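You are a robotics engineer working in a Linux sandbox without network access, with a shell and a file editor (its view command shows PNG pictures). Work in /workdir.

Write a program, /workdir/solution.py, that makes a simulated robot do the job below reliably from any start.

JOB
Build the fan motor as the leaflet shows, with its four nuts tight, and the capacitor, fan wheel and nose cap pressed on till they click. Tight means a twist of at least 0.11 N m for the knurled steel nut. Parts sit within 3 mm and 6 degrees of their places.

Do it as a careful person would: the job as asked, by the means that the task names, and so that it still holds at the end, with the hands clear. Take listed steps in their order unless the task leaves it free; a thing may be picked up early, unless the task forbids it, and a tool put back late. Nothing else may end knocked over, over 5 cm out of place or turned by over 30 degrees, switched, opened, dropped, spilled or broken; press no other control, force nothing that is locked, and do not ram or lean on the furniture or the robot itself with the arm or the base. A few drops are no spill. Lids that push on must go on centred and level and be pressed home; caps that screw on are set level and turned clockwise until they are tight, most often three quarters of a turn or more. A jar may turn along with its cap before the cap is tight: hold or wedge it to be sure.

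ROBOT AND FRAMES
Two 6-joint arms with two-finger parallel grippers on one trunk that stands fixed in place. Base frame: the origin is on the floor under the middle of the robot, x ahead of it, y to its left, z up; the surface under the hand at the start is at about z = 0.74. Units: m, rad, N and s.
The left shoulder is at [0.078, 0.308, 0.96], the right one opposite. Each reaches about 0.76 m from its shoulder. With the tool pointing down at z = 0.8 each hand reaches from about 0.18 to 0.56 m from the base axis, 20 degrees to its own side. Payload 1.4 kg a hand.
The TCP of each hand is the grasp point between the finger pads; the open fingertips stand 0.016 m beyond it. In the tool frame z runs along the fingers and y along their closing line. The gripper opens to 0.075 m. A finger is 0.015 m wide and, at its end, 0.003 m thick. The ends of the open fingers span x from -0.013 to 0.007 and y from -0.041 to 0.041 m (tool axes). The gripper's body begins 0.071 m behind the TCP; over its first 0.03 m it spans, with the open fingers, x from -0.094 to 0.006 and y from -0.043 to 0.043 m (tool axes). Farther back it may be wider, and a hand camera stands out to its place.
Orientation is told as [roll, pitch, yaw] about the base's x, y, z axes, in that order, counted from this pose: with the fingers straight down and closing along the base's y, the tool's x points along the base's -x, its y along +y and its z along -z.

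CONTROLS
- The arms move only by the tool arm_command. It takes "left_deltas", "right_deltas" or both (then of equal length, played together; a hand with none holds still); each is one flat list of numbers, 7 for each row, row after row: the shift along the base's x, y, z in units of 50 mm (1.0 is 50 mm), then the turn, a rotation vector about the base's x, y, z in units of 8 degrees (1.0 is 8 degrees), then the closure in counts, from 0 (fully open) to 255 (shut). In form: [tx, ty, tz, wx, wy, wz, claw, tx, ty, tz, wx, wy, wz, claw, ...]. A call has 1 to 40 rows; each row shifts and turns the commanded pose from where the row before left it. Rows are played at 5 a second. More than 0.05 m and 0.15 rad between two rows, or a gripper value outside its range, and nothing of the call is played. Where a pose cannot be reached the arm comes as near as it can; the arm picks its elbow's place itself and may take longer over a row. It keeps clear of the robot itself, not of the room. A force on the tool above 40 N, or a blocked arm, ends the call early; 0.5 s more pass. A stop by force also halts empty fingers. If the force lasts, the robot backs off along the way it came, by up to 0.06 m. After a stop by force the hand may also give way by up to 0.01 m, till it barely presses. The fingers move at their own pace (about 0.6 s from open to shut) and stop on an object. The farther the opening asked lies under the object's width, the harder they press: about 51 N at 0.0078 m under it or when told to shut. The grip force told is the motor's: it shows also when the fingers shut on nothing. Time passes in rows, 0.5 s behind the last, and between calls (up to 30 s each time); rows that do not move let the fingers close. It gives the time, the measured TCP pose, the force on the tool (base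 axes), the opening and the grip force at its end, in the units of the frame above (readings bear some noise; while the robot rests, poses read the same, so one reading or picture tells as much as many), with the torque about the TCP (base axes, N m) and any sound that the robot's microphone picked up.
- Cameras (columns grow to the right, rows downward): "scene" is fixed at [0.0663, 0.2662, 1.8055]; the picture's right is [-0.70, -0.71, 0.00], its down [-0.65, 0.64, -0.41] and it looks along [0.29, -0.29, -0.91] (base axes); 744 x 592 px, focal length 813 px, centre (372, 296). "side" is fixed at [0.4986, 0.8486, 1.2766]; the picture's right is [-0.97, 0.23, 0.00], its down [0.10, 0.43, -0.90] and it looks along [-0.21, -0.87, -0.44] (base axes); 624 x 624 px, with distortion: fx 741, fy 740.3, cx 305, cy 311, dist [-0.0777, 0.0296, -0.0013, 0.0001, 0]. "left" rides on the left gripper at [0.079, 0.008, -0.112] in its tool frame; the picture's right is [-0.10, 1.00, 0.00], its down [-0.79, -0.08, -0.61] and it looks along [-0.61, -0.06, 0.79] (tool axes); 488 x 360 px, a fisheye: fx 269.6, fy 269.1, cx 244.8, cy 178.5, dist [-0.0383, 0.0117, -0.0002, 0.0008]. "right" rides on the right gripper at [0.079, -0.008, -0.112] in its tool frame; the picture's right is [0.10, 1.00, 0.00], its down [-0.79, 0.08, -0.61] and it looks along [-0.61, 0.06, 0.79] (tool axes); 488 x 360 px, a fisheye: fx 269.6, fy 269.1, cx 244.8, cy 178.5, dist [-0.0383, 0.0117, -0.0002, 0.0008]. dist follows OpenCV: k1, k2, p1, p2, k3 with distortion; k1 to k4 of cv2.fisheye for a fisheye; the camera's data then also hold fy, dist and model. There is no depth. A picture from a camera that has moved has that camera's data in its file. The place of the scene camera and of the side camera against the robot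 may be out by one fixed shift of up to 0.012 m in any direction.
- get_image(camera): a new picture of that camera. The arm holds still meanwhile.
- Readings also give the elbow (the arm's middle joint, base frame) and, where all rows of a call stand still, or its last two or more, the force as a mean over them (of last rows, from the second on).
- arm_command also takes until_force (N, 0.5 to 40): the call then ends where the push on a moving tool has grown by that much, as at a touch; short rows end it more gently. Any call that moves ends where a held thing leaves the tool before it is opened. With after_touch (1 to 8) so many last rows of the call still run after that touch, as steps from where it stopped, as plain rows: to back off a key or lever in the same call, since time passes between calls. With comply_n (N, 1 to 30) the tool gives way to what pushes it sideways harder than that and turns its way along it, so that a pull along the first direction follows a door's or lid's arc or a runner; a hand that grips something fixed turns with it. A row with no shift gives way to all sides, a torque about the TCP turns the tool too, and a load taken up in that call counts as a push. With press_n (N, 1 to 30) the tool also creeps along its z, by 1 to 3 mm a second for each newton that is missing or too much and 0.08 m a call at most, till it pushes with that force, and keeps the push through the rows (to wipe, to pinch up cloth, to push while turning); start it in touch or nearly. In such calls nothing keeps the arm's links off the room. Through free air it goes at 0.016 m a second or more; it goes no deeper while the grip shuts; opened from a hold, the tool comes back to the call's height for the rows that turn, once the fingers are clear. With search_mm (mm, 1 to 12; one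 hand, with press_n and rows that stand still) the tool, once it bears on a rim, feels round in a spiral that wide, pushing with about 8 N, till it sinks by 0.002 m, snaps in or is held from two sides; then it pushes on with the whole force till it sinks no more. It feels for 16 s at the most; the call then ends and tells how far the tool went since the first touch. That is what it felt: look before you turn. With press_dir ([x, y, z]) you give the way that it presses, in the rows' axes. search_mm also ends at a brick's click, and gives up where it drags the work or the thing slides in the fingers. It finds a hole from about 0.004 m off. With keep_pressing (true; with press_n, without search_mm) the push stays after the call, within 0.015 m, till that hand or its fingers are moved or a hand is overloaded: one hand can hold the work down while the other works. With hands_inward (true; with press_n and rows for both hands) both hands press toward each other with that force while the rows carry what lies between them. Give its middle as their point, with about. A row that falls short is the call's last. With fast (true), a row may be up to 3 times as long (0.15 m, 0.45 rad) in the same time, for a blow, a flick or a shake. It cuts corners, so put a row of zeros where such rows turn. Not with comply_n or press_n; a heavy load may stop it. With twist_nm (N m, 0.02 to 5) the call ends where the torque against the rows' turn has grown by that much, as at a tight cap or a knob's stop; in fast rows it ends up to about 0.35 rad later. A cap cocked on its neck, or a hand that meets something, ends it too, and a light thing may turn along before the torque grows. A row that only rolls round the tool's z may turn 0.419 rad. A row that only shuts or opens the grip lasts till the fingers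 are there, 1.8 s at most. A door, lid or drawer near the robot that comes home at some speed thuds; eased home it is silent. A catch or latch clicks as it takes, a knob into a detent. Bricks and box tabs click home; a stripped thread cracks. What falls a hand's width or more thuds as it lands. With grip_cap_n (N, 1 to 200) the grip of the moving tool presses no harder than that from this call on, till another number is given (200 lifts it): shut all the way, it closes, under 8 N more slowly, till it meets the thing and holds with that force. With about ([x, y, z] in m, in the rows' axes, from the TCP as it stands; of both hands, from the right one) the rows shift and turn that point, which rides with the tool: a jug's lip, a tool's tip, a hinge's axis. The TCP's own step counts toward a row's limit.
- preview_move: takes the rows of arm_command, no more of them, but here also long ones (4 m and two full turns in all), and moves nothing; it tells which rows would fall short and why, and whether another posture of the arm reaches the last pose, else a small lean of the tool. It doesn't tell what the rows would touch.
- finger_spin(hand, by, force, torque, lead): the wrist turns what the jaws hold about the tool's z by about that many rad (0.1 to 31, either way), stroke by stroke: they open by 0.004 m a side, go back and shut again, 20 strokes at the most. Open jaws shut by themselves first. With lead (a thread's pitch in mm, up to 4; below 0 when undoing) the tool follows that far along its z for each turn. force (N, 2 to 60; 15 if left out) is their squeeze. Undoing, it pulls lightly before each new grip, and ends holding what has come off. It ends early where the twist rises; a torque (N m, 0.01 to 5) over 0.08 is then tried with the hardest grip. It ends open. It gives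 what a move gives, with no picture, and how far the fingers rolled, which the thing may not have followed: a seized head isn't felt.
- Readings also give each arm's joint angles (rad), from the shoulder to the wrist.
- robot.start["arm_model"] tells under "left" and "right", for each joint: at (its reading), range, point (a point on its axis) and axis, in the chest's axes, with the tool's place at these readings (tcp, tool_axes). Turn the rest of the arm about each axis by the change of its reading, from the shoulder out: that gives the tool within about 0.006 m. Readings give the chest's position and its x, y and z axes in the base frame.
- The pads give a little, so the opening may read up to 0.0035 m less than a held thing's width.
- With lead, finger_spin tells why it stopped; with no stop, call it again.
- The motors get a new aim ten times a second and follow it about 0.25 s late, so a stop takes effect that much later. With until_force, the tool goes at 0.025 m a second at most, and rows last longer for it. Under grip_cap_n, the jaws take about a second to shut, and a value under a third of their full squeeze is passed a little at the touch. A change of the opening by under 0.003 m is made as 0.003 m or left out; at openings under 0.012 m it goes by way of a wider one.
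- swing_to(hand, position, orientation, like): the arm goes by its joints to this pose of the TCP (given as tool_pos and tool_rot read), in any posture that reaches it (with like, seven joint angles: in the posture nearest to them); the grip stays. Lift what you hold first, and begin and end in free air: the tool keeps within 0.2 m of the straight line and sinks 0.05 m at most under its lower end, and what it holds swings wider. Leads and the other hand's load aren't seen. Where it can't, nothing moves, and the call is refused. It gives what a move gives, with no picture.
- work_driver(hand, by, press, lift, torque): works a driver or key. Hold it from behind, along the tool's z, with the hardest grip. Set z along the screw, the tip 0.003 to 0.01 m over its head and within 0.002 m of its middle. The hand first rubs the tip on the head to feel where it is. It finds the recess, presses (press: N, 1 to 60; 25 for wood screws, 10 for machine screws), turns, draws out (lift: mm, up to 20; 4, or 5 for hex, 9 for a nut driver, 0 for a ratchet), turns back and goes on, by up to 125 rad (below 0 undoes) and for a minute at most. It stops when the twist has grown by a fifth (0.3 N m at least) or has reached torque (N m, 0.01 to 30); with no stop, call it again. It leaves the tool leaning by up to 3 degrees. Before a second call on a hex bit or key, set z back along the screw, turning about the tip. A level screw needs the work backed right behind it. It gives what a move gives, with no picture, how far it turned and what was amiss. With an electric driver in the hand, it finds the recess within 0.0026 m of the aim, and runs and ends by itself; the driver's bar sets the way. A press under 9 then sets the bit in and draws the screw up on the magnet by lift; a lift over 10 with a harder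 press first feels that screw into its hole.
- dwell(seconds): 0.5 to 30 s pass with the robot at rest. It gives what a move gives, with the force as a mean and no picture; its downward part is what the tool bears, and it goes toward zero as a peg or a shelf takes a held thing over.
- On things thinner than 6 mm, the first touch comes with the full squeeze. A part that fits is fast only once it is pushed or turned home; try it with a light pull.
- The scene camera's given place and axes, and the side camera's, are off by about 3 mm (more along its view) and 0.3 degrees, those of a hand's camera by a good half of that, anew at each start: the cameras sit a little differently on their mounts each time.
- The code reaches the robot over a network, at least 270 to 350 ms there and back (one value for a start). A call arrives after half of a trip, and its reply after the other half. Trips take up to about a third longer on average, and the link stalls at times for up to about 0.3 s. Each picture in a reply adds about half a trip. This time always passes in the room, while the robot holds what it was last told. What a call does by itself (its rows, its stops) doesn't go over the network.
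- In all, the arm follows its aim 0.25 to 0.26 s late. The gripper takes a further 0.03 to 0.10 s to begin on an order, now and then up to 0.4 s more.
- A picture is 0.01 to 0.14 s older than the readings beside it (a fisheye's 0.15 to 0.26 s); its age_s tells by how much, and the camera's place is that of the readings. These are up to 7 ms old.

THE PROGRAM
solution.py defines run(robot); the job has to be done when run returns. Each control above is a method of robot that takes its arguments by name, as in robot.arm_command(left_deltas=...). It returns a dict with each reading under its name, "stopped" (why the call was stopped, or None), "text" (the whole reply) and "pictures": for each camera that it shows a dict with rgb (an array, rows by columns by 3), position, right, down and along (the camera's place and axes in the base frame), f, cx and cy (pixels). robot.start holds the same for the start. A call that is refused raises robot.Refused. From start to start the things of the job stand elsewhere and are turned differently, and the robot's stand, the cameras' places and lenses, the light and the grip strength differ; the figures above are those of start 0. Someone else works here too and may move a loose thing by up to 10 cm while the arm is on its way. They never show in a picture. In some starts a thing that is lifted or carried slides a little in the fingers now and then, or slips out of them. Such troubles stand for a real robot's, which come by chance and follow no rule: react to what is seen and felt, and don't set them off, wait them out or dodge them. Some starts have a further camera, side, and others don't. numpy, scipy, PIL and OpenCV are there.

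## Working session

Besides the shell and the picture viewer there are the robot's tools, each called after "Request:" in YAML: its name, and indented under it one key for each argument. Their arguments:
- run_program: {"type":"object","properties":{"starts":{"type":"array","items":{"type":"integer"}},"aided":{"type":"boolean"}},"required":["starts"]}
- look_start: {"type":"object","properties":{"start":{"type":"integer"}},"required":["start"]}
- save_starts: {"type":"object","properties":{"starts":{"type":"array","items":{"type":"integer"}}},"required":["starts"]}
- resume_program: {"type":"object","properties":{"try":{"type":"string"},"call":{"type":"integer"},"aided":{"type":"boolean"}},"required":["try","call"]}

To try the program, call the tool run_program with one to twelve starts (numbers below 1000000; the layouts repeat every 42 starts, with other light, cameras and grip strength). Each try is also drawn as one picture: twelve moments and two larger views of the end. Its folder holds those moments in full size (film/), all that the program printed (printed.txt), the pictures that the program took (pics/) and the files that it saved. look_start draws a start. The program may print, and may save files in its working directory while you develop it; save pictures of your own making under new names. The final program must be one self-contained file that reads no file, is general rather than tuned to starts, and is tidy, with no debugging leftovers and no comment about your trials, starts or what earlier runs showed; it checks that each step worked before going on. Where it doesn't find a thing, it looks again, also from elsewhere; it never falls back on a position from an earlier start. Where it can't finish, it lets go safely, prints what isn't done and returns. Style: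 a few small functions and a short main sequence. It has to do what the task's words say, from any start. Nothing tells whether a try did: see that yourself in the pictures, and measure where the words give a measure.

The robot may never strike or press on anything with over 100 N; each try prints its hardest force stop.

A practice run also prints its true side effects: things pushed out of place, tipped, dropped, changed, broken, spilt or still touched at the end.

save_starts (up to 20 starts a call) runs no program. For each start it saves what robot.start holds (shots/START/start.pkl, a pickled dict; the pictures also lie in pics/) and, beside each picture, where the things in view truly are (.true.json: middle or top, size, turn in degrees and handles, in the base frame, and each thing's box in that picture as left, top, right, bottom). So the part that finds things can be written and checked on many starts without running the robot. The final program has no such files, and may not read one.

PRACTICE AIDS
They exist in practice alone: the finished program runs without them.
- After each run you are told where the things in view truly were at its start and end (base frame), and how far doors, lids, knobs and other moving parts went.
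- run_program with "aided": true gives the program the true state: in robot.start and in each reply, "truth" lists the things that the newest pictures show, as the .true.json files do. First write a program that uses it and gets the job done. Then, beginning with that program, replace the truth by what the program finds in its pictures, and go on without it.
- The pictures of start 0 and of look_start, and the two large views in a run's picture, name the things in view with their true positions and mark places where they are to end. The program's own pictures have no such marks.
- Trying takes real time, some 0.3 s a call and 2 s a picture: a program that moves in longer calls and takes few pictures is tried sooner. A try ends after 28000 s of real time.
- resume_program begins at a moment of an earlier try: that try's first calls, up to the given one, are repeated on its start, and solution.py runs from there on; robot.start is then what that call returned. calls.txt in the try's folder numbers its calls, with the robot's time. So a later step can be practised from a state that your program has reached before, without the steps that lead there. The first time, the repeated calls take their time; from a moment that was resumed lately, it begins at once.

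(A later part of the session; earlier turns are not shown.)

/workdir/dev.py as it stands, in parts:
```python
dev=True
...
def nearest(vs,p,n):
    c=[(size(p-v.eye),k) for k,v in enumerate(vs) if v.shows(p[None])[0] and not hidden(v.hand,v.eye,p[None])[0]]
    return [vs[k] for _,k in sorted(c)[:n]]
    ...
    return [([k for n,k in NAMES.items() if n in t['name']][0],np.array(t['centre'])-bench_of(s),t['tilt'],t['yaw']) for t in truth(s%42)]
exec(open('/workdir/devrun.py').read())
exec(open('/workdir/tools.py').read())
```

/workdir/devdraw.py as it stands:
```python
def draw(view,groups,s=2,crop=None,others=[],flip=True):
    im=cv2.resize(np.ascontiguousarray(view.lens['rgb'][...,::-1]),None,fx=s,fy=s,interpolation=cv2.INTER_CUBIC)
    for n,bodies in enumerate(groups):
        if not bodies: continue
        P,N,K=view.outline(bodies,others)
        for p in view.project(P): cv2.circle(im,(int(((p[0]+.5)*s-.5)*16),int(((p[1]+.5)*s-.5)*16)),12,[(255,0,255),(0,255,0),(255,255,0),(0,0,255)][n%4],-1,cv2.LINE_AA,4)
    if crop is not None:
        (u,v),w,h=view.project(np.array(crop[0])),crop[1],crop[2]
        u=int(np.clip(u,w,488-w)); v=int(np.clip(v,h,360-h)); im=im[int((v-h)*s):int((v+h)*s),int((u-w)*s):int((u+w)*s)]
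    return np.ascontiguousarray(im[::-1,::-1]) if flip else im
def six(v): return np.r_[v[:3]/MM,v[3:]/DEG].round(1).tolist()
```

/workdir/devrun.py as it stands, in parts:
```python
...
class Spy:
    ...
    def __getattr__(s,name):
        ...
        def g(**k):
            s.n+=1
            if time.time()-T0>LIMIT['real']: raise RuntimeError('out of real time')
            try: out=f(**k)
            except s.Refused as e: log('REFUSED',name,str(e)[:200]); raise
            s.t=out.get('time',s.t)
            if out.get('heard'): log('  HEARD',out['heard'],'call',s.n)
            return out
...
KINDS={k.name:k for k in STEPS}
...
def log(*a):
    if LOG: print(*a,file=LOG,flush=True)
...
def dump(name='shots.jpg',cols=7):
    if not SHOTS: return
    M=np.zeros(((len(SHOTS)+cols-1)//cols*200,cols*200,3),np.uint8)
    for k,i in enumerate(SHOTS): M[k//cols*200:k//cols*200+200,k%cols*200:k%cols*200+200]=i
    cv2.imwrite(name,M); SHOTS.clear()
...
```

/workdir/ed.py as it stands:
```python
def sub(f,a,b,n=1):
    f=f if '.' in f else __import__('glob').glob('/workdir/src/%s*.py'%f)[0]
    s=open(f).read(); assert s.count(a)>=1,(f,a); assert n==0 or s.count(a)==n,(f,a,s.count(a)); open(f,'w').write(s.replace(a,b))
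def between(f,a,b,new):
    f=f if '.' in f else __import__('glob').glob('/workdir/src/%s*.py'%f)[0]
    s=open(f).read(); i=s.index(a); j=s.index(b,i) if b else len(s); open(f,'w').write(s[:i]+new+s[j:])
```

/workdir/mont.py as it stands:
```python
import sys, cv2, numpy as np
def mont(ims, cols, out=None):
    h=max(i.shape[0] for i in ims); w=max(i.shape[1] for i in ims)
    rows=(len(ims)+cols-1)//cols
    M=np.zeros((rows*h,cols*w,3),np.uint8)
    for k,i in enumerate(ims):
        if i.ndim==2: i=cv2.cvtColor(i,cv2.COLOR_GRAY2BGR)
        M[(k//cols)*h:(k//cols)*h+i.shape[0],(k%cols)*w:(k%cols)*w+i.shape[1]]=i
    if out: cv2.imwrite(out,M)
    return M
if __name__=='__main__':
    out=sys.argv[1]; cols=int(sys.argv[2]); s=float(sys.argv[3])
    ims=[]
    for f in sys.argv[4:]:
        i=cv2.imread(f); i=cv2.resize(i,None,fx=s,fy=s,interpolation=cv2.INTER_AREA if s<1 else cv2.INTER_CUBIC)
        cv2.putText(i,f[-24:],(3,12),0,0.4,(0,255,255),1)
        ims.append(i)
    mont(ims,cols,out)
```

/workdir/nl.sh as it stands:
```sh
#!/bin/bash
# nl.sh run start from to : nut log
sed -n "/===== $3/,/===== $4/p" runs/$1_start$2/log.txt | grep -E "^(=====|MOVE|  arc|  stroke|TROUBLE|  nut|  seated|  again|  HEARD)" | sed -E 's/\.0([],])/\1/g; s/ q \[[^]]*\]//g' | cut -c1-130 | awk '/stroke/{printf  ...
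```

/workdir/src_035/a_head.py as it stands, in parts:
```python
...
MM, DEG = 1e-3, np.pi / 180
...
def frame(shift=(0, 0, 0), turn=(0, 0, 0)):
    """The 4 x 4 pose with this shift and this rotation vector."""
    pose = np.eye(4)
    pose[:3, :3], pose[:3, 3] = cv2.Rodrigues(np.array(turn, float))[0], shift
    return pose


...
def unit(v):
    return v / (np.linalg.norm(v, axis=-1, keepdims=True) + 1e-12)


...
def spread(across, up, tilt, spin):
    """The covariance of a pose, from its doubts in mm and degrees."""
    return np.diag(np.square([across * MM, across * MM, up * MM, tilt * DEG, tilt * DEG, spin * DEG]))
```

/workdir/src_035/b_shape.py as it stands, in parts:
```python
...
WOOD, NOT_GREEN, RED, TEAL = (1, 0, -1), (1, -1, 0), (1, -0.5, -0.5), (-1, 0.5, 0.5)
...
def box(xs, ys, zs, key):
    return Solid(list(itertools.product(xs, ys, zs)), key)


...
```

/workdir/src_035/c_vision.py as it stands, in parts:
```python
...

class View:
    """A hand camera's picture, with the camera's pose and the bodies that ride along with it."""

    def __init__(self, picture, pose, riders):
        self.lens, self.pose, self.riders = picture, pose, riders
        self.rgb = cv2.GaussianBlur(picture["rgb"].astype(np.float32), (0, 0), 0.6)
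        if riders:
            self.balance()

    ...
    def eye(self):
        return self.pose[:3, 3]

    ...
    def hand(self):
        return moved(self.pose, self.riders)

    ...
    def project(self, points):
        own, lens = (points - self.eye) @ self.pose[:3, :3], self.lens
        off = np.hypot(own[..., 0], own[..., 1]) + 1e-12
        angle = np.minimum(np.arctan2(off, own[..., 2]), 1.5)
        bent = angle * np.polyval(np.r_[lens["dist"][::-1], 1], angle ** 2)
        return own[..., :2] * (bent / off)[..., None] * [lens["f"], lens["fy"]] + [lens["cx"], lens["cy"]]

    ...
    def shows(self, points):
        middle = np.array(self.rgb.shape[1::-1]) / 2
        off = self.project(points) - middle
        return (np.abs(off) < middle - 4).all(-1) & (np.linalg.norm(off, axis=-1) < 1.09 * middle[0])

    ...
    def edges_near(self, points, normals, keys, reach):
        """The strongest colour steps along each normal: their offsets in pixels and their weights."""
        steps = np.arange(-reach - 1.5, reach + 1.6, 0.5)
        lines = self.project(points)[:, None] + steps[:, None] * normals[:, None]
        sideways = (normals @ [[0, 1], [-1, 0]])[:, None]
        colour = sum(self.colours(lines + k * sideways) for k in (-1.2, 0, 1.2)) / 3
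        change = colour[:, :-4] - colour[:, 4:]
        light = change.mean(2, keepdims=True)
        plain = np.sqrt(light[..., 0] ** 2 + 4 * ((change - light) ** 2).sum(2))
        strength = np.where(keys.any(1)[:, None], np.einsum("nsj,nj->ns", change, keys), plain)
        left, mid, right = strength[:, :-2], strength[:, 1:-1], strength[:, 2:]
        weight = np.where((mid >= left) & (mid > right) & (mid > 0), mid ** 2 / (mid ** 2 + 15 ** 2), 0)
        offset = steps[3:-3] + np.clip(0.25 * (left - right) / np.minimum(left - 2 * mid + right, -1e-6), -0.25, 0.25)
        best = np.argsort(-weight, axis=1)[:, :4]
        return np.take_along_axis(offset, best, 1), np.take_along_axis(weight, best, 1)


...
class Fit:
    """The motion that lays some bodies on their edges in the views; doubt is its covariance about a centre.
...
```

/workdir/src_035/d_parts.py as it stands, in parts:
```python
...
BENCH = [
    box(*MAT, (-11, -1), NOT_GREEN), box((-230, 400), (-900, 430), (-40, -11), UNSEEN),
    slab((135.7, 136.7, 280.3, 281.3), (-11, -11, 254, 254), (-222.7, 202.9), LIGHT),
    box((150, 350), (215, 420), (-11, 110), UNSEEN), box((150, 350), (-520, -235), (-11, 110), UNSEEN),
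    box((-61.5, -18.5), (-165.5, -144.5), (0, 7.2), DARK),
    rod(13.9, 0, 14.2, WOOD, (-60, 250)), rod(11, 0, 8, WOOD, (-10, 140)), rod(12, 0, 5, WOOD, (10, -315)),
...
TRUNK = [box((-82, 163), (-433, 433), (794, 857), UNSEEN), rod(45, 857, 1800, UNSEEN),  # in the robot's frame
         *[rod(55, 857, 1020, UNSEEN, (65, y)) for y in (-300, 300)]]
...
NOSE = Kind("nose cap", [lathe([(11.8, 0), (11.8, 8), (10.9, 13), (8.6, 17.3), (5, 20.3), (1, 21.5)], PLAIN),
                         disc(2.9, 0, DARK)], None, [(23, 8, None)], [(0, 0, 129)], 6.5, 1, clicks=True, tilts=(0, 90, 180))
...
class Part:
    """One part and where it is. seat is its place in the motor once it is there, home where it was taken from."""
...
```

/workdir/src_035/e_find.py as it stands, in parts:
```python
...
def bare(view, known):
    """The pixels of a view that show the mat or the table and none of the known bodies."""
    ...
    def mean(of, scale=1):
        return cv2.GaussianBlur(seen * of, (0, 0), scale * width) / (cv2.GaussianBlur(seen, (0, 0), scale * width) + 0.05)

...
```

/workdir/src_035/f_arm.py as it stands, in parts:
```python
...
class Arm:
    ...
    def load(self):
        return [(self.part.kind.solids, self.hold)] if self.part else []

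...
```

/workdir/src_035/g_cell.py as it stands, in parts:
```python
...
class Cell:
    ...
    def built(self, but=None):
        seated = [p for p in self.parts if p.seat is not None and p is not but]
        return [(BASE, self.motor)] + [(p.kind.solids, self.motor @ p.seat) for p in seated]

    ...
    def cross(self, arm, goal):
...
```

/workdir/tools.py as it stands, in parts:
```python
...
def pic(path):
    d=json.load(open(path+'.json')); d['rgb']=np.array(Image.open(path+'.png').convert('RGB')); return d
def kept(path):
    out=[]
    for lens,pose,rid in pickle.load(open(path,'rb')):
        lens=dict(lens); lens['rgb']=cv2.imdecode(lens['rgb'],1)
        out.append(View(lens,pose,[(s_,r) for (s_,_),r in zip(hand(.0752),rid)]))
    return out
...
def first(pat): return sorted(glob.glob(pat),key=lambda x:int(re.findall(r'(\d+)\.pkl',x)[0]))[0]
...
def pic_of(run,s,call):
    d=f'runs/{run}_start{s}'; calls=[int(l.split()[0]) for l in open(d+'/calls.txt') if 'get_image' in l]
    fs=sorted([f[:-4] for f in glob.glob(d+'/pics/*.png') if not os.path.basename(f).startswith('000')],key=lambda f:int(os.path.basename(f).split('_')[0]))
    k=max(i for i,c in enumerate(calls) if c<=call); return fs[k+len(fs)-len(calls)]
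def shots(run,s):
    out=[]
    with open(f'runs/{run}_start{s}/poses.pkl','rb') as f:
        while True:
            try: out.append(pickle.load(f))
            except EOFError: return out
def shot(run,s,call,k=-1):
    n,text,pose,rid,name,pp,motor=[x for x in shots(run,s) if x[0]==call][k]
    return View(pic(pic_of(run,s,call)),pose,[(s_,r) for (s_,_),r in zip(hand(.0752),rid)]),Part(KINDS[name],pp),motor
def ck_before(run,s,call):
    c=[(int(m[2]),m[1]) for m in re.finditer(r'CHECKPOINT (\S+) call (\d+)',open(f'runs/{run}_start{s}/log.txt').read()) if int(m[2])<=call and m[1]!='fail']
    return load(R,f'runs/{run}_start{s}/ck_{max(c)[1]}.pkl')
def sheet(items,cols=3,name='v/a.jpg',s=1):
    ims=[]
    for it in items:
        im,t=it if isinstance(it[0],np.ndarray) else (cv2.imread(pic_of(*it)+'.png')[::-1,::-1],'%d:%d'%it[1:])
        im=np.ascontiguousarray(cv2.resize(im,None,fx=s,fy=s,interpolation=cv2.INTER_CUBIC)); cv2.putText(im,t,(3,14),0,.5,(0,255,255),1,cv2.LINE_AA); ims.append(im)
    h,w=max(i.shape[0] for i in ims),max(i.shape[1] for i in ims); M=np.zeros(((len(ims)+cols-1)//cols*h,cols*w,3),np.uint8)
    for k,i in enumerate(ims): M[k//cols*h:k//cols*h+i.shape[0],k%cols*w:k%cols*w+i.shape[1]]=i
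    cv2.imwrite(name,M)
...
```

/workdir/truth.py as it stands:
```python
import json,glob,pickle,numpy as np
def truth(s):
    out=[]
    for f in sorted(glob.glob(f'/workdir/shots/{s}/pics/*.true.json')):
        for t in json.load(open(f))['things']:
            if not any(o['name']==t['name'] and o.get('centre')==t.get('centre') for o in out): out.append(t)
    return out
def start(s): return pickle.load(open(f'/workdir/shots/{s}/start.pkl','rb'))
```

View /workdir/v/a.jpg

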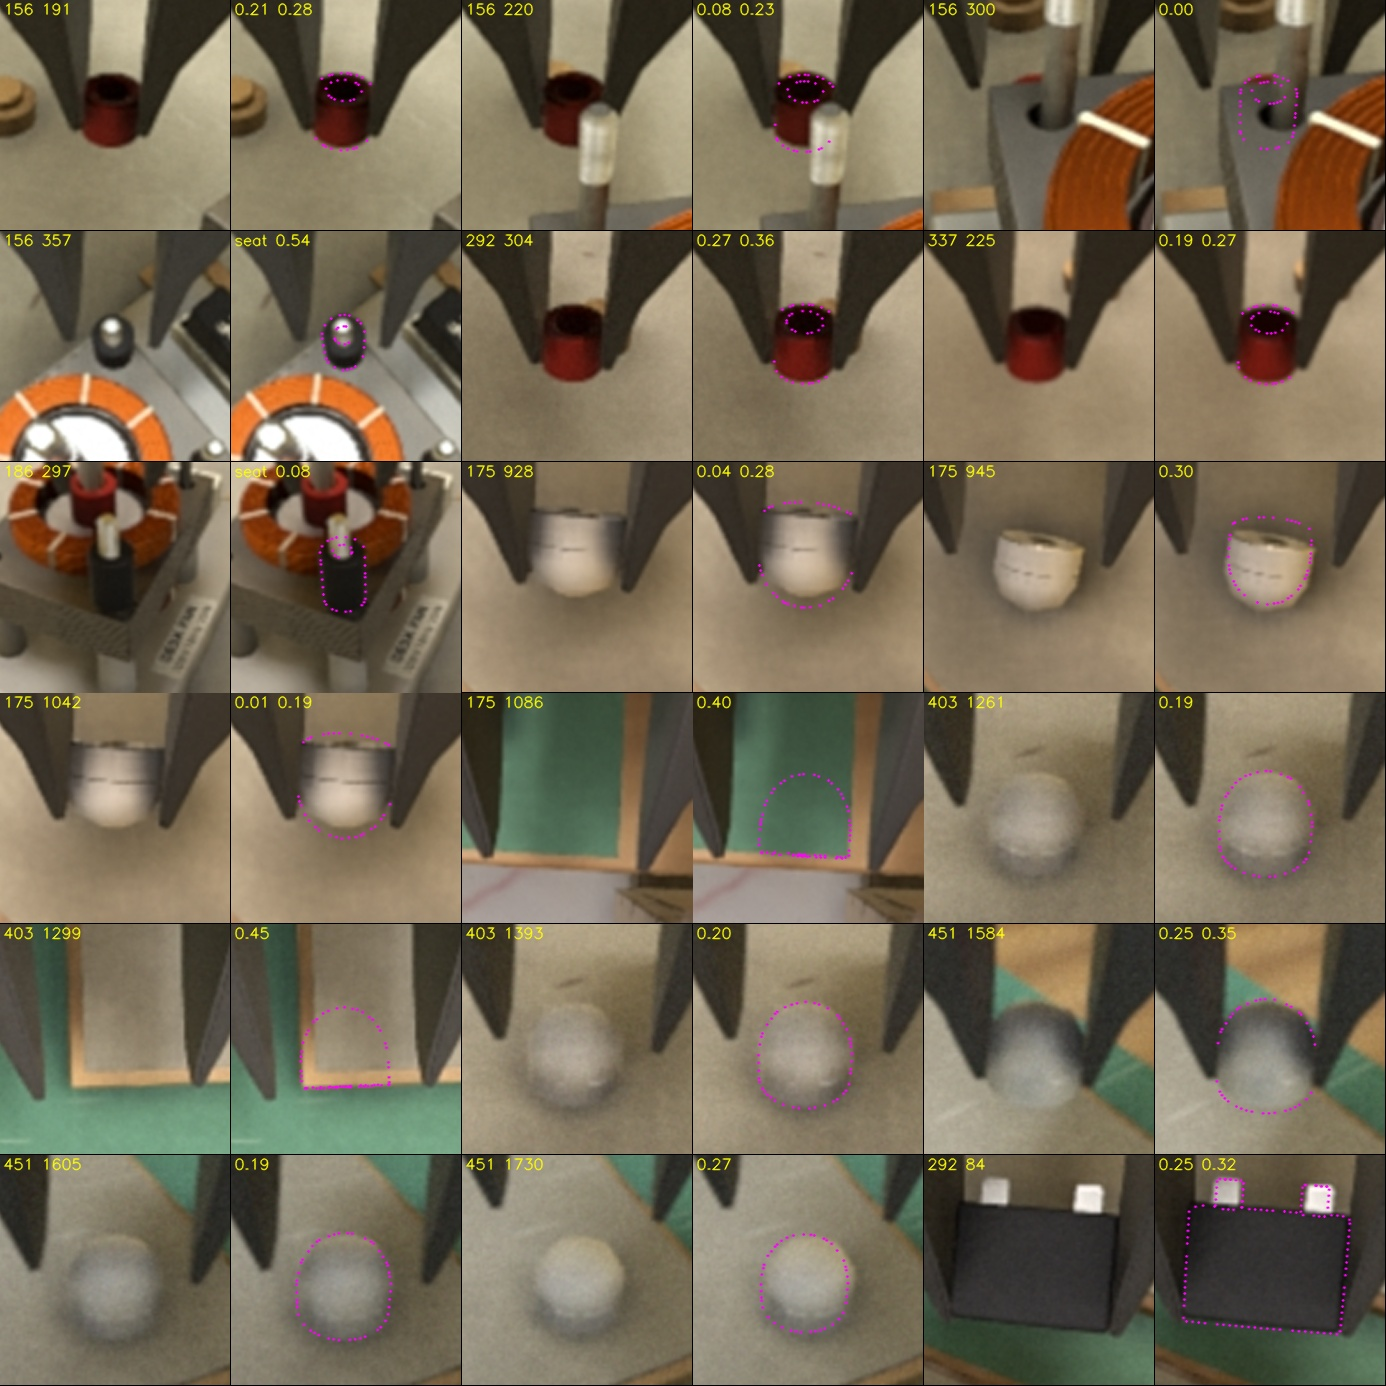

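```bash
cd /workdir && python3 - <<'E'
from ed import *
sub('c_vision','''        weight = np.where((mid >= left) & (mid > right) & (mid > 0), mid ** 2 / (mid ** 2 + 15 ** 2), 0)''',
'''        faint = FAINT * np.clip((colour[:, 3:-3].mean(2) + 20) / 120, SHADE, 1)
        weight = np.where((mid >= left) & (mid > right) & (mid > 0), mid ** 2 / (mid ** 2 + faint ** 2), 0)''')
sub('c_vision','''class View:''','''FAINT, SHADE = 15, 1


class View:''')
E
cat > t54.py <<'E'
from dev import *
import dev, collections
rng=np.random.default_rng(0)
CFG=[(15,1),(15,.35),(10,.5),(7,.6),(5,.7)]
res=collections.defaultdict(list)
for s in map(int,sys.argv[1:]):
    S=shots('035',s); seen=collections.Counter()
    for n,text,pose,rid,nm,pp,motor in S:
        typ='seat' if text.startswith('seat') else 'again' if text=='again' else 'watch' if ' ' in text else 'refit'
        if typ=='again' or seen[nm,typ]>=3: continue
        seen[nm,typ]+=1
        v=View(pic(pic_of('035',s,n)),pose,[(s_,r_) for (s_,_),r_ in zip(hand(.0752),rid)]); p=Part(KINDS[nm],pp)
        cell=ck_before('035',s,n); cell.motor=motor; known=[(BENCH,np.eye(4)),(TRUNK,cell.arms[0].base)]+cell.built()
        if typ=='seat' and nm=='nut': known=known[:14]
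        row=[]
        for dev.FAINT,dev.SHADE in CFG:
            f=Fit([v],[p.body],spread(.5,.3,.3,1),p.middle,known,40)
            if f.count<15: break
            side=v.pose[:3,0]*(1,1,0); neg=[]
            for d in ([unit(side)*(2*p.kind.radius+.004),unit(np.cross(side,Z))*(2*p.kind.radius+.004)] if typ=='refit' else [-Z*.008] if typ=='watch' else [Z*.012]):
                g=Fit([v],[(p.kind.solids,frame(d)@pp)],spread(2,.2,.2,4) if typ=='refit' else spread(.3,1,1,1),p.middle+d,known,40)
                if g.count>15: neg.append(g.quality)
            row.append((f.quality,max(neg,default=np.nan)))
        if row: res[nm,typ].append((s,n,row))
pickle.dump(dict(res),open('v/b54_%s.pkl'%sys.argv[1],'wb'))
E
(python3 t54.py 156 175 186 204 226 & python3 t54.py 292 337 403 451 630; wait) 2>&1 | tail -5
cat > t55.py <<'E'
import pickle,numpy as np,collections,glob
res=collections.defaultdict(list)
for f in glob.glob('v/b54_*.pkl'):
    for k,v in pickle.load(open(f,'rb')).items(): res[k]+=v
for k in sorted(res,key=lambda k:k[::-1]):
    a=np.array([r for s,n,r in res[k]])
    print('%-6s %-14s %3d'%(k[1],k[0],len(a)),' | '.join('%2d %2d %2d /%2d %2d'%(*np.percentile(a[:,c,0],(0,15,50))*100,*np.nan_to_num(np.nanpercentile(a[:,c,1],(50,95)))*100) for c in range(a.shape[1])))
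E
python3 t55.py 2>/dev/null
```

```text
refit  bearing plate   27  6 45 56 /26 31 |  7 46 57 /24 31 | 11 53 64 /28 38 | 14 57 67 /32 43 | 17 60 69 /35 45
refit  bronze bush     30  3 52 62 /10 15 |  4 54 68 /12 17 |  5 57 72 /15 20 | 10 58 73 /16 22 |  7 59 74 /18 24
refit  capacitor       24 10 24 30 / 8 20 | 15 31 41 /11 21 | 20 33 43 /14 24 | 23 35 45 /16 27 | 26 36 47 /21 29
refit  core            30  1 53 61 /12 16 |  1 62 67 /12 18 |  3 66 71 /15 20 |  6 68 73 /17 22 |  9 70 74 /20 25
refit  fan wheel       24 49 53 57 / 2  4 | 55 58 62 / 3  5 | 60 63 66 / 4  8 | 63 65 68 / 5 10 | 64 66 70 / 6 11
refit  felt ring       30 25 48 67 / 6 16 | 11 52 70 / 7 16 | 27 56 75 / 9 18 | 13 57 77 /12 20 | 29 58 78 /15 24
refit  nose cap        24 10 20 34 / 8 15 | 16 27 39 /10 17 | 23 34 48 /13 20 | 29 41 55 /18 23 | 37 45 61 /23 29
refit  nut             26  6 36 45 /16 31 |  8 40 49 /17 35 | 12 48 56 /20 38 | 18 53 59 /24 39 | 20 56 62 /28 41
refit  red collar      27  1 19 56 / 4 15 |  3 38 62 / 8 22 |  4 44 67 / 9 25 |  5 47 69 /11 28 |  6 49 71 /12 30
refit  rotor           27 16 42 54 /17 22 | 17 48 56 /18 22 | 20 53 61 /22 25 | 23 56 64 /24 28 | 25 59 66 /27 31
refit  sleeve          27  7 48 64 /10 23 | 13 60 74 /13 24 | 14 61 76 /14 25 | 17 62 77 /15 28 | 18 63 78 /16 30
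seat   bearing plate    9  8 37 45 /14 16 |  8 37 46 /14 15 | 10 43 54 /17 19 | 12 46 58 /19 22 | 15 50 60 /23 25
seat   bronze bush      2 48 48 50 / 6  9 | 55 55 56 / 7 10 | 57 57 59 / 8 12 | 58 59 60 /11 15 | 59 60 61 /12 16
seat   capacitor        6 63 71 77 /17 24 | 64 73 79 /19 25 | 66 75 80 /19 28 | 67 75 81 /20 29 | 67 76 82 /21 30
seat   core             9  3 45 59 / 8 13 |  3 54 66 /12 17 |  4 62 71 /15 20 |  6 67 73 /16 23 | 11 70 75 /19 26
seat   fan wheel        8 44 51 55 / 7  9 | 46 52 57 / 7  9 | 52 58 63 / 8 11 | 55 61 65 / 9 12 | 57 63 67 /10 12
seat   felt ring       10 11 64 67 /40 44 | 12 64 67 /40 44 | 11 67 69 /41 46 | 13 67 70 /41 47 | 15 68 71 /42 48
seat   nose cap         5 76 78 81 /14 15 | 76 78 81 /14 15 | 79 81 85 /20 20 | 80 82 86 /23 25 | 80 83 88 /25 29
seat   nut             24 13 34 46 /13 25 | 13 38 49 /14 27 | 19 45 55 /19 33 | 23 49 59 /23 37 | 26 52 61 /26 40
seat   red collar       5  0 17 30 /16 24 |  0 21 38 /25 35 |  0 24 41 /29 38 |  1 26 43 /30 41 |  3 27 45 /31 42
seat   rotor            9 17 54 61 /29 35 | 19 54 61 /30 36 | 21 61 67 /33 39 | 23 67 69 /35 38 | 26 69 71 /35 40
seat   sleeve          18  0 17 34 /14 22 |  0 27 47 /17 30 |  0 30 51 /19 33 |  0 32 52 /22 34 |  0 33 52 /23 35
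watch  bearing plate   27 48 52 59 /18 24 | 49 54 60 /17 27 | 56 61 66 /21 29 | 60 64 70 /23 31 | 62 66 72 /28 36
watch  bronze bush     30 15 54 63 /17 20 | 16 61 72 /21 24 | 19 67 76 /23 28 | 21 69 79 /25 31 | 22 71 80 /25 34
watch  capacitor       18 32 35 59 /24 43 | 39 41 69 /27 43 | 40 43 71 /29 46 | 42 45 74 /29 48 | 43 47 74 /30 50
watch  core            28 50 57 63 /11 15 | 59 65 70 /15 19 | 63 69 72 /18 23 | 64 70 74 /21 26 | 65 70 75 /23 30
watch  fan wheel       24 40 46 48 / 8 21 | 43 47 51 / 8 22 | 47 52 56 /10 24 | 49 54 59 /10 25 | 50 56 61 /13 26
watch  felt ring       30 35 43 47 /43 51 | 37 44 48 /43 52 | 41 48 51 /46 55 | 42 49 53 /47 56 | 41 50 54 /48 57
watch  nose cap        21 14 29 54 /16 23 |  9 32 58 /17 25 | 17 40 61 /22 34 | 26 47 62 /24 36 | 31 50 65 /28 39
watch  nut             24 35 41 52 /10 18 | 38 44 55 /13 20 | 43 49 61 /17 25 | 46 51 64 /21 30 | 46 53 66 /23 34
watch  red collar      27 19 23 42 / 9 15 | 26 36 55 /15 19 | 31 40 59 /16 22 | 35 43 61 /17 23 | 37 45 63 /17 25
watch  rotor           27 12 40 45 /31 38 | 13 45 50 /33 42 | 17 49 54 /36 45 | 20 49 56 /38 47 | 23 51 58 /39 47
watch  sleeve          27 35 51 56 /14 17 | 40 53 64 /18 26 | 43 54 69 /19 28 | 43 55 71 /19 30 | 44 56 73 /21 30
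```

```bash
cd /workdir && python3 - <<'E'
from dev import *
import collections
res=collections.defaultdict(list)
for f in glob.glob('v/b54_*.pkl'):
    for k,v in pickle.load(open(f,'rb')).items(): res[k]+=v
items=[]
for k in sorted(res,key=lambda k:k[::-1]):
    for s,n,r in res[k]:
        if r[3][0]<.36 and len(items)<42:
            v,p,m=shot('035',s,n); R_=int(max(40,min(90,p.kind.radius*2400))); items.append((cv2.resize(draw(v,[[p.body]],2,(p.middle,R_,R_)),(200,200)),'%d:%d %s %.2f'%(s,n,k[1],r[3][0])))
sheet(items,7)
E
```

```text
(no output)
```

View /workdir/v/a.jpg

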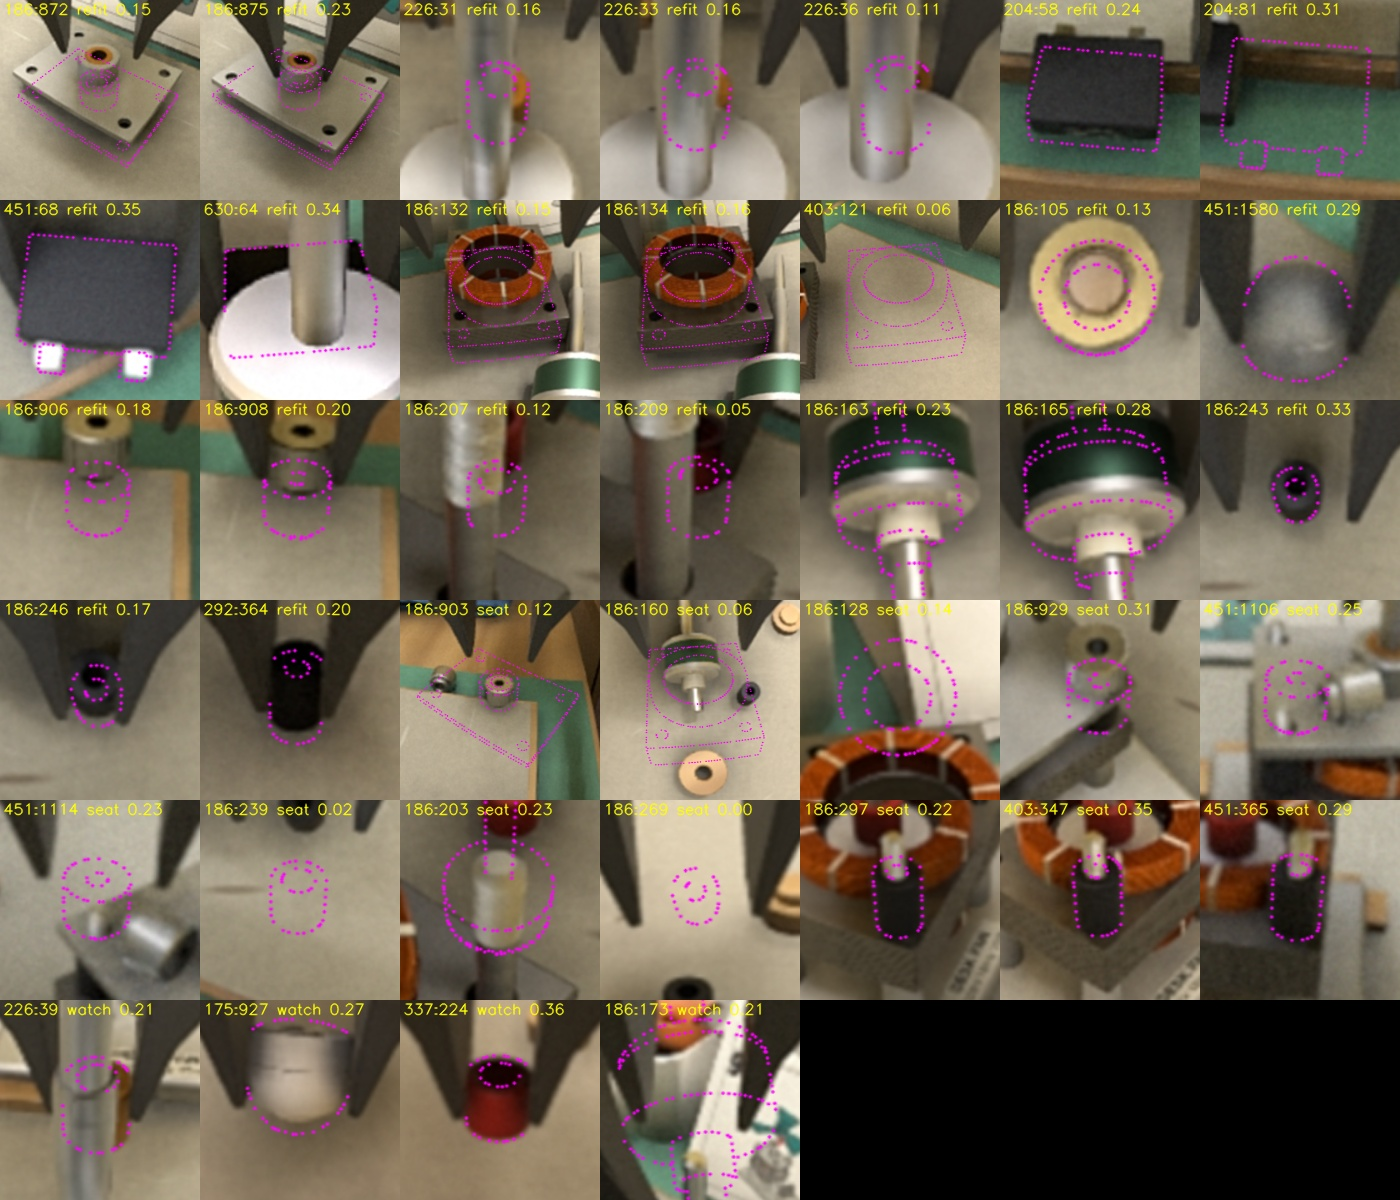

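```bash
cd /workdir && sed -i 's/return fs\[k+len(fs)-len(calls)\]/return fs[k]/' tools.py && for s in 186 175 403; do grep -c get_image runs/035_start$s/calls.txt; ls runs/035_start$s/pics/*.png | grep -vc /000_; done; ./nl.sh 035 175 16 zz | head -20; python3 - <<'E'
from dev import *
items=[]
for s,cs in (175,(896,900,903,906,910,914,918,921,924,940,942,945)),:
  for c in sorted({x[0] for x in shots('035',s) if 895<=x[0]<=945}):
    v,p,m=shot('035',s,c); t=[x[1] for x in shots('035',s) if x[0]==c][-1]
    items+=[(draw(v,[[p.body]],2.3,(p.middle,50,50)),'%d %s'%(c,t))]
for s in 175,204:
    vs=kept(first(f'runs/035_start{s}/views_*.pkl')); cell=load(R,first(f'runs/035_start{s}/ck_survey*.pkl')); p=[p for p in cell.parts if p.kind is NOSE][0]
    for v in nearest(vs,p.middle,3): items+=[(draw(v,[],4.6,(p.middle,25,25)),'%d'%s)]
sheet(items,6)
E
```

```text
316
316
292
292
405
405

===== 16cap
MOVE mat 15.3 nose cap at [-51, -442, 1] tilt 90 yaw -129 right head -39 lean 35 -> right head 0 lean -35 nose cap at [-150, -220,
  again nose cap at [-149, -220, 12] tilt 90 yaw -53 q 0.33
MOVE mat 22.0 nose cap at [-149, -220, 12] tilt 90 yaw -53 right head 36 lean -15 -> right head 0 lean -15 nose cap at [50, -160, 
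TROUBLE the nose cap does not sit in the fingers as it should call 928
  again nose cap at [-148, -221, 12] tilt 90 yaw -48 q 0.35
MOVE mat 22.0 nose cap at [-148, -221, 12] tilt 90 yaw -48 right head 41 lean -15 -> right head 0 lean -15 nose cap at [50, -160, 
TROUBLE the nose cap is not where it was call 945
  again none q 0.48
MOVE mat 22.0 nose cap at [-149, -221, 12] tilt 90 yaw -55 right head 34 lean -15 -> right head 44 lean -15 nose cap at [50, -160,
TROUBLE the nose cap does not sit in the fingers as it should call 1042
  again nose cap at [-148, -221, 12] tilt 90 yaw -50 q 0.33
MOVE mat 22.0 nose cap at [-148, -221, 12] tilt 90 yaw -50 right head 39 lean -15 -> right head 0 lean -15 nose cap at [50, -160, 
TROUBLE there is no free way call 1067
  again nose cap at [-218, -430, 1] tilt 90 yaw 88 q 0.37
MOVE mat 16.2 nose cap at [-218, -430, 1] tilt 90 yaw 88 right head -1 lean -30 -> right head 0 lean 40 nose cap at [50, -160, 17]
TROUBLE the fingers missed the nose cap call 1088
```

View /workdir/v/a.jpg

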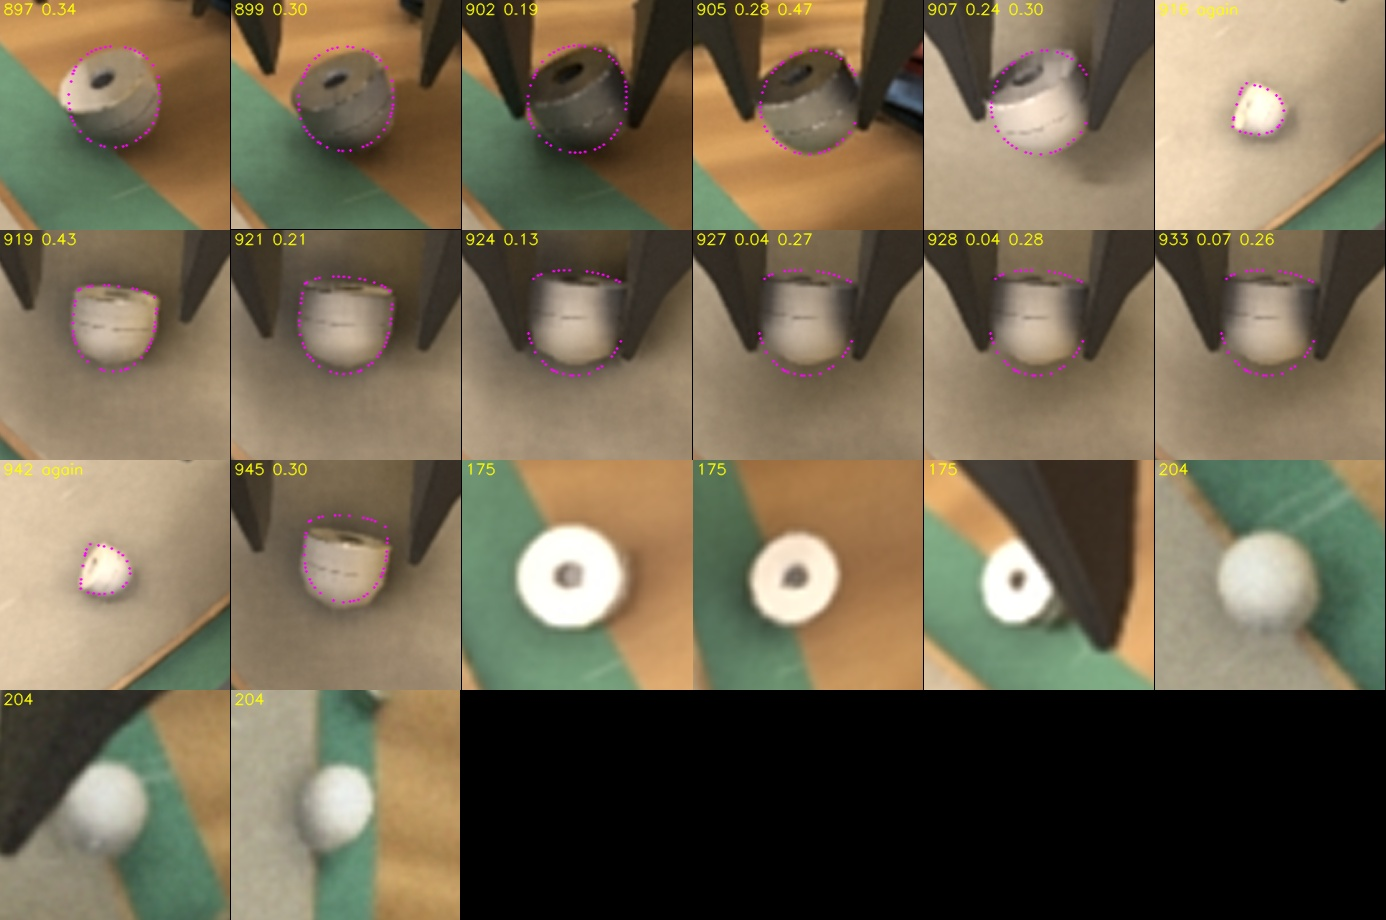

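```bash
cd /workdir && python3 - <<'E'
from ed import *
sub('devrun.py',"log('REFUSED',name,str(e)[:200]); raise","log('REFUSED',name,str(e)[:200]); s.n-=1; raise")
sub('c_vision','FAINT, SHADE = 15, 1','FAINT, SHADE = 7, 0.6')
from dev import *
items=[]
for s,lo,hi in (156,593,820),(451,1120,1170),(451,1465,1525),(403,1095,1210),(630,563,570):
  S=[x for x in shots('035',s) if lo<=x[0]<=hi and x[4]=='nut' and x[1]!='0.00']
  for x in S[::max(1,len(S)//9)][:9]:
    v,p,m=shot('035',s,x[0]); 
    items+=[(draw(v,[],3.3,(p.middle,30,30)),'%d:%d %s %d'%(s,x[0],x[1],np.arccos(p.pose[2,2])/DEG))]
sheet(items[:42],7)
E
./nl.sh 035 156 14 15 | cut -c1-140; ./nl.sh 035 451 14 15| cut -c1-140; ./nl.sh 035 403 14 15| cut -c1-140 | grep -v "  nut"
```

```text
===== 14nut
  again nut at [68, -186, 8] tilt 90 yaw -129 q 0.32
MOVE mat 17.6 nut at [68, -186, 8] tilt 90 yaw -129 right head -39 lean 35 -> right head -29 lean -35 nut at [-150, -160, 9] tilt 
TROUBLE the nut is not where it was call 726
  again nut at [107, -399, -3] tilt 89 yaw 177 q 0.33
TROUBLE no hand can take the nut to its place call 732
  again none q 0.59
TROUBLE no hand can take the nut to its place call 764
  again none q 0.51
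MOVE mat 20.1 nut at [-191, -401, -3] tilt 89 yaw 91 right head 1 lean -25 -> right head 45 lean 44 nut at [30, 200, 9] tilt 19 ya
TROUBLE the fingers missed the nut call 804
  again none q 0.51
MOVE mat 23.8 nut at [49, -186, 7] tilt 89 yaw 6 right head 96 lean -20 -> right head 14 lean 49 nut at [50, -160, 9] tilt 20 yaw 
TROUBLE the nut is not where it was call 816
===== 15wheel

===== 14nut
TROUBLE no hand can take the nut to its place call 1464
  again none q 0.65
MOVE mat 23.5 nut at [-215, -302, -3] tilt 89 yaw -92 right head -2 lean -20 -> right head 0 lean 49 nut at [50, -160, 9] tilt 20 
  again nut at [70, -156, 6] tilt 179 yaw 0 q 0.32
MOVE mat 30.4 nut at [70, -156, 6] tilt 179 yaw 0 right head 0 lean 35 -> right head -45 lean -34 nut at [-150, -160, 9] tilt 109 
TROUBLE the nut is not where it was call 1499
  again nut at [-71, -363, 8] tilt 90 yaw 99 q 0.32
MOVE mat 26.6 nut at [-71, -363, 8] tilt 90 yaw 99 right head 9 lean -15 -> right head 29 lean 55 nut at [-150, 0, 9] tilt 19 yaw 
TROUBLE the nut is not where it was call 1508
  again nut at [13, -414, -3] tilt 90 yaw 19 q 0.33
TROUBLE no hand can take the nut to its place call 1514
  again nut at [49, -191, 8] tilt 89 yaw -173 q 0.32
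MOVE mat 22.6 nut at [49, -191, 8] tilt 89 yaw -173 right head 96 lean -20 -> right head 0 lean 49 nut at [50, -160, 9] tilt 19 ya
TROUBLE the nut is not where it was call 1523
===== 15wheel

===== 14nut
MOVE mat 17.7 nut at [-187, -400, -3] tilt 89 yaw 80 right head -9 lean -30 -> right head 15 lean 39 nut at [50, -160, 9] tilt 20 
TROUBLE the nut is not where it was call 1098
  again nut at [47, -187, 8] tilt 89 yaw -169 q 0.35
MOVE mat 23.9 nut at [47, -187, 8] tilt 89 yaw -169 right head 100 lean -20 -> right head 15 lean 49 nut at [50, -160, 9] tilt 20 
TROUBLE the nut is not where it was call 1107
  again nut at [3, -286, 8] tilt 89 yaw 124 q 0.32
TROUBLE no hand can take the nut to its place call 1113
  again nut at [-71, -421, -3] tilt 0 yaw 0 q 0.34
MOVE seat 3.5 nut at [-71, -421, -3] tilt 0 yaw 0 right head -89 lean 20 -> right head 74 lean 20 
TROUBLE the nut is not in its seat call 1173
  again none q 0.50
MOVE mat 17.9 nut at [48, -155, 7] tilt 89 yaw 3 right head 93 lean 35 -> right head -45 lean -34 nut at [-150, -160, 9] tilt 20 y
TROUBLE the nut is not where it was call 1208
===== 15wheel
```

View /workdir/v/a.jpg

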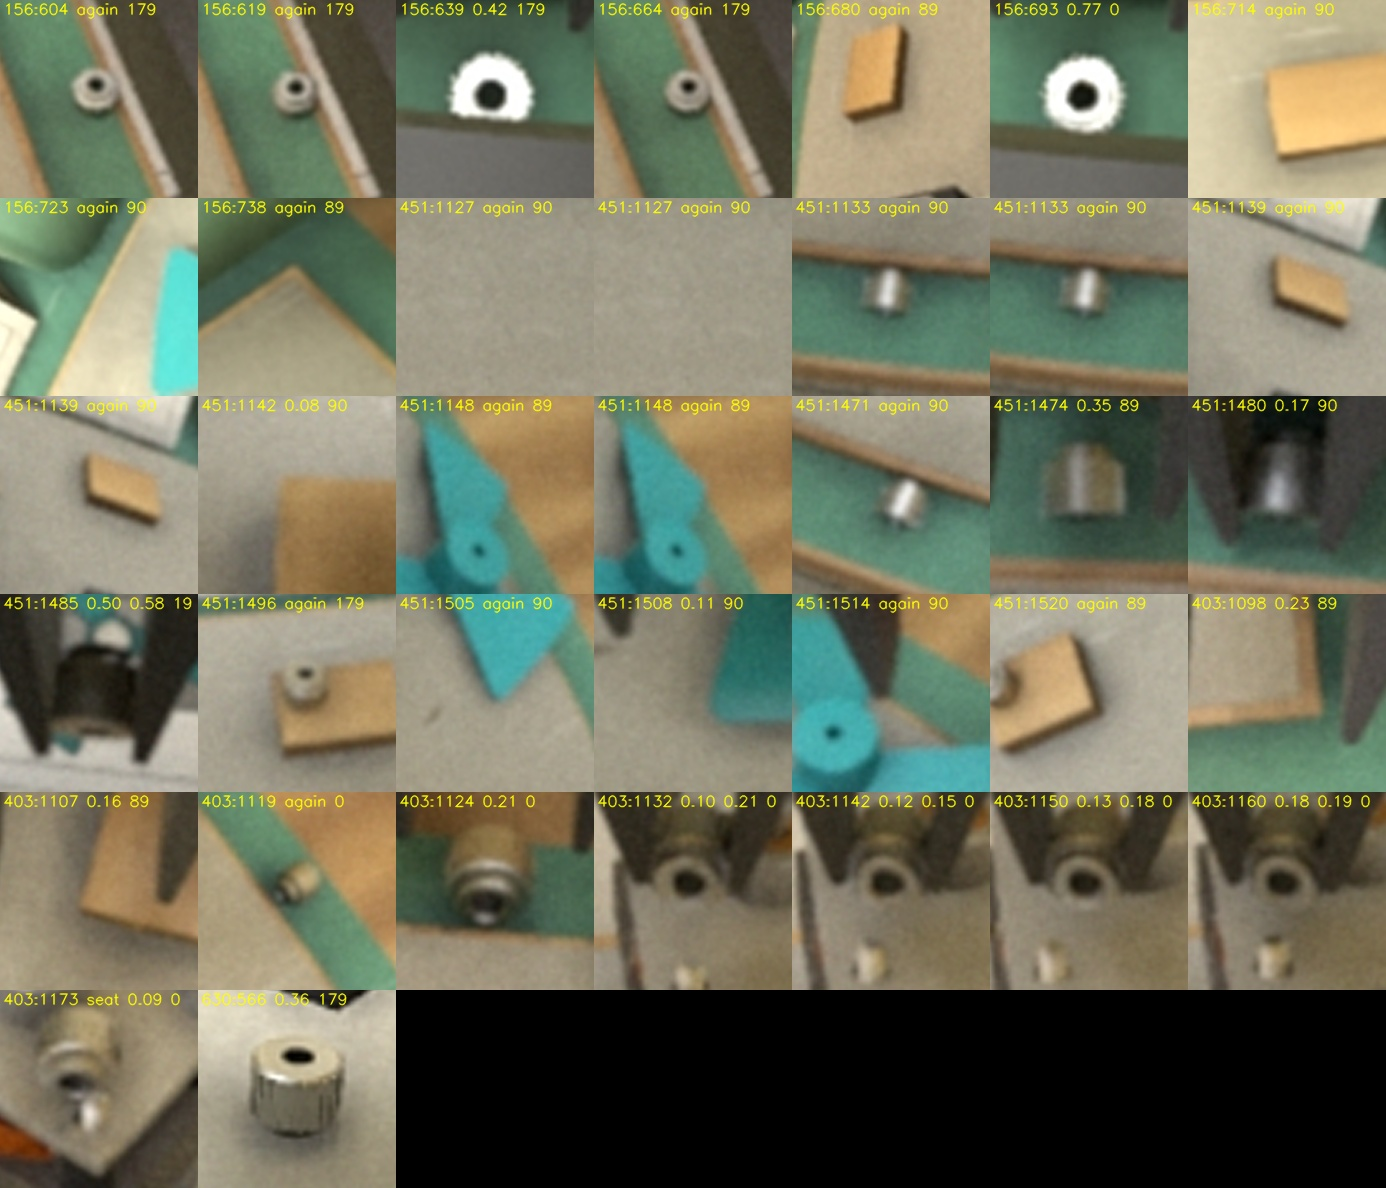

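```bash
cd /workdir && ls runs/035_start156/views_*; python3 - <<'E'
from dev import *
fs=sorted(glob.glob('runs/035_start156/views_*.pkl'),key=lambda x:int(re.findall(r'(\d+)\.pkl',x)[0]))
f=[f for f in fs if len(pickle.load(open(f,'rb')))==12][-1]; vs=kept(f); print(f)
G=np.moveaxis(np.mgrid[0.16:-0.26:-0.0007,0.45:-0.52:-0.0007,0:1][...,0],0,-1)
best=np.full(G.shape[:2],9.);M=np.zeros(G.shape,np.uint8)
for v in vs:
    P=G.reshape(-1,3); px=v.project(G).astype(np.float32); ok=v.shows(G)
    m=cv2.remap(bare(v,[]),px,None,cv2.INTER_NEAREST)
    d=np.linalg.norm(G[...,:2]-v.eye[:2],axis=-1)+(1-m)*1+(~ok)*5
    c=cv2.remap(np.ascontiguousarray(v.lens['rgb'][...,::-1]),px,None,cv2.INTER_LINEAR)
    M[d<best]=c[d<best]; best=np.minimum(best,d)
for s in BENCH[5:]:
    for p in s.corners: cv2.circle(M,(int((.45-p[1])/.0007),int((.16-p[0])/.0007)),1,(255,0,255),-1)
cv2.imwrite('v/a.jpg',M)
for v in nearest(vs,np.array([.06,-.17,.01]),1): pass
for xs,ys,h in [((47,73),(-187,-153),10),((48,72),(-190,-150),10),((50,70),(-190,-150),10),((50,70),(-185,-155),10),((48,72),(-186,-154),10),((46,74),(-188,-152),10)]:
    f=Fit(nearest(vs,np.array([.06,-.17,.01]),3),[([box(xs,ys,(0,h),WOOD)],np.eye(4))],spread(2,1,.1,1),np.array([.06,-.17,.005])); print(xs,ys,'%.2f'%f.quality,six(f.step))
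E
```

```text
runs/035_start156/views_206.pkl
runs/035_start156/views_236.pkl
runs/035_start156/views_264.pkl
runs/035_start156/views_28.pkl
runs/035_start156/views_292.pkl
runs/035_start156/views_307.pkl
runs/035_start156/views_604.pkl
runs/035_start156/views_619.pkl
runs/035_start156/views_634.pkl
runs/035_start156/views_649.pkl
runs/035_start156/views_664.pkl
runs/035_start156/views_680.pkl
runs/035_start156/views_690.pkl
runs/035_start156/views_704.pkl
runs/035_start156/views_714.pkl
runs/035_start156/views_723.pkl
runs/035_start156/views_732.pkl
runs/035_start156/views_738.pkl
runs/035_start156/views_764.pkl
runs/035_start156/views_771.pkl
runs/035_start156/views_796.pkl
runs/035_start156/views_813.pkl
runs/035_start156/views_822.pkl
runs/035_start156/views_796.pkl
(47, 73) (-187, -153) 0.39 [2.0, -4.0, 0.5, -0.0, 0.0, -0.0]
(48, 72) (-190, -150) 0.45 [2.8, -1.1, 1.2, -0.0, 0.0, 0.0]
(50, 70) (-190, -150) 0.50 [5.3, 2.0, -0.3, -0.0, -0.0, -0.0]
(50, 70) (-185, -155) 0.41 [4.8, -5.9, 0.4, -0.0, 0.0, -0.1]
(48, 72) (-186, -154) 0.41 [3.0, -4.9, 0.7, -0.0, 0.0, 0.0]
(46, 74) (-188, -152) 0.50 [-1.5, -3.2, 1.6, -0.0, -0.0, 0.1]
```

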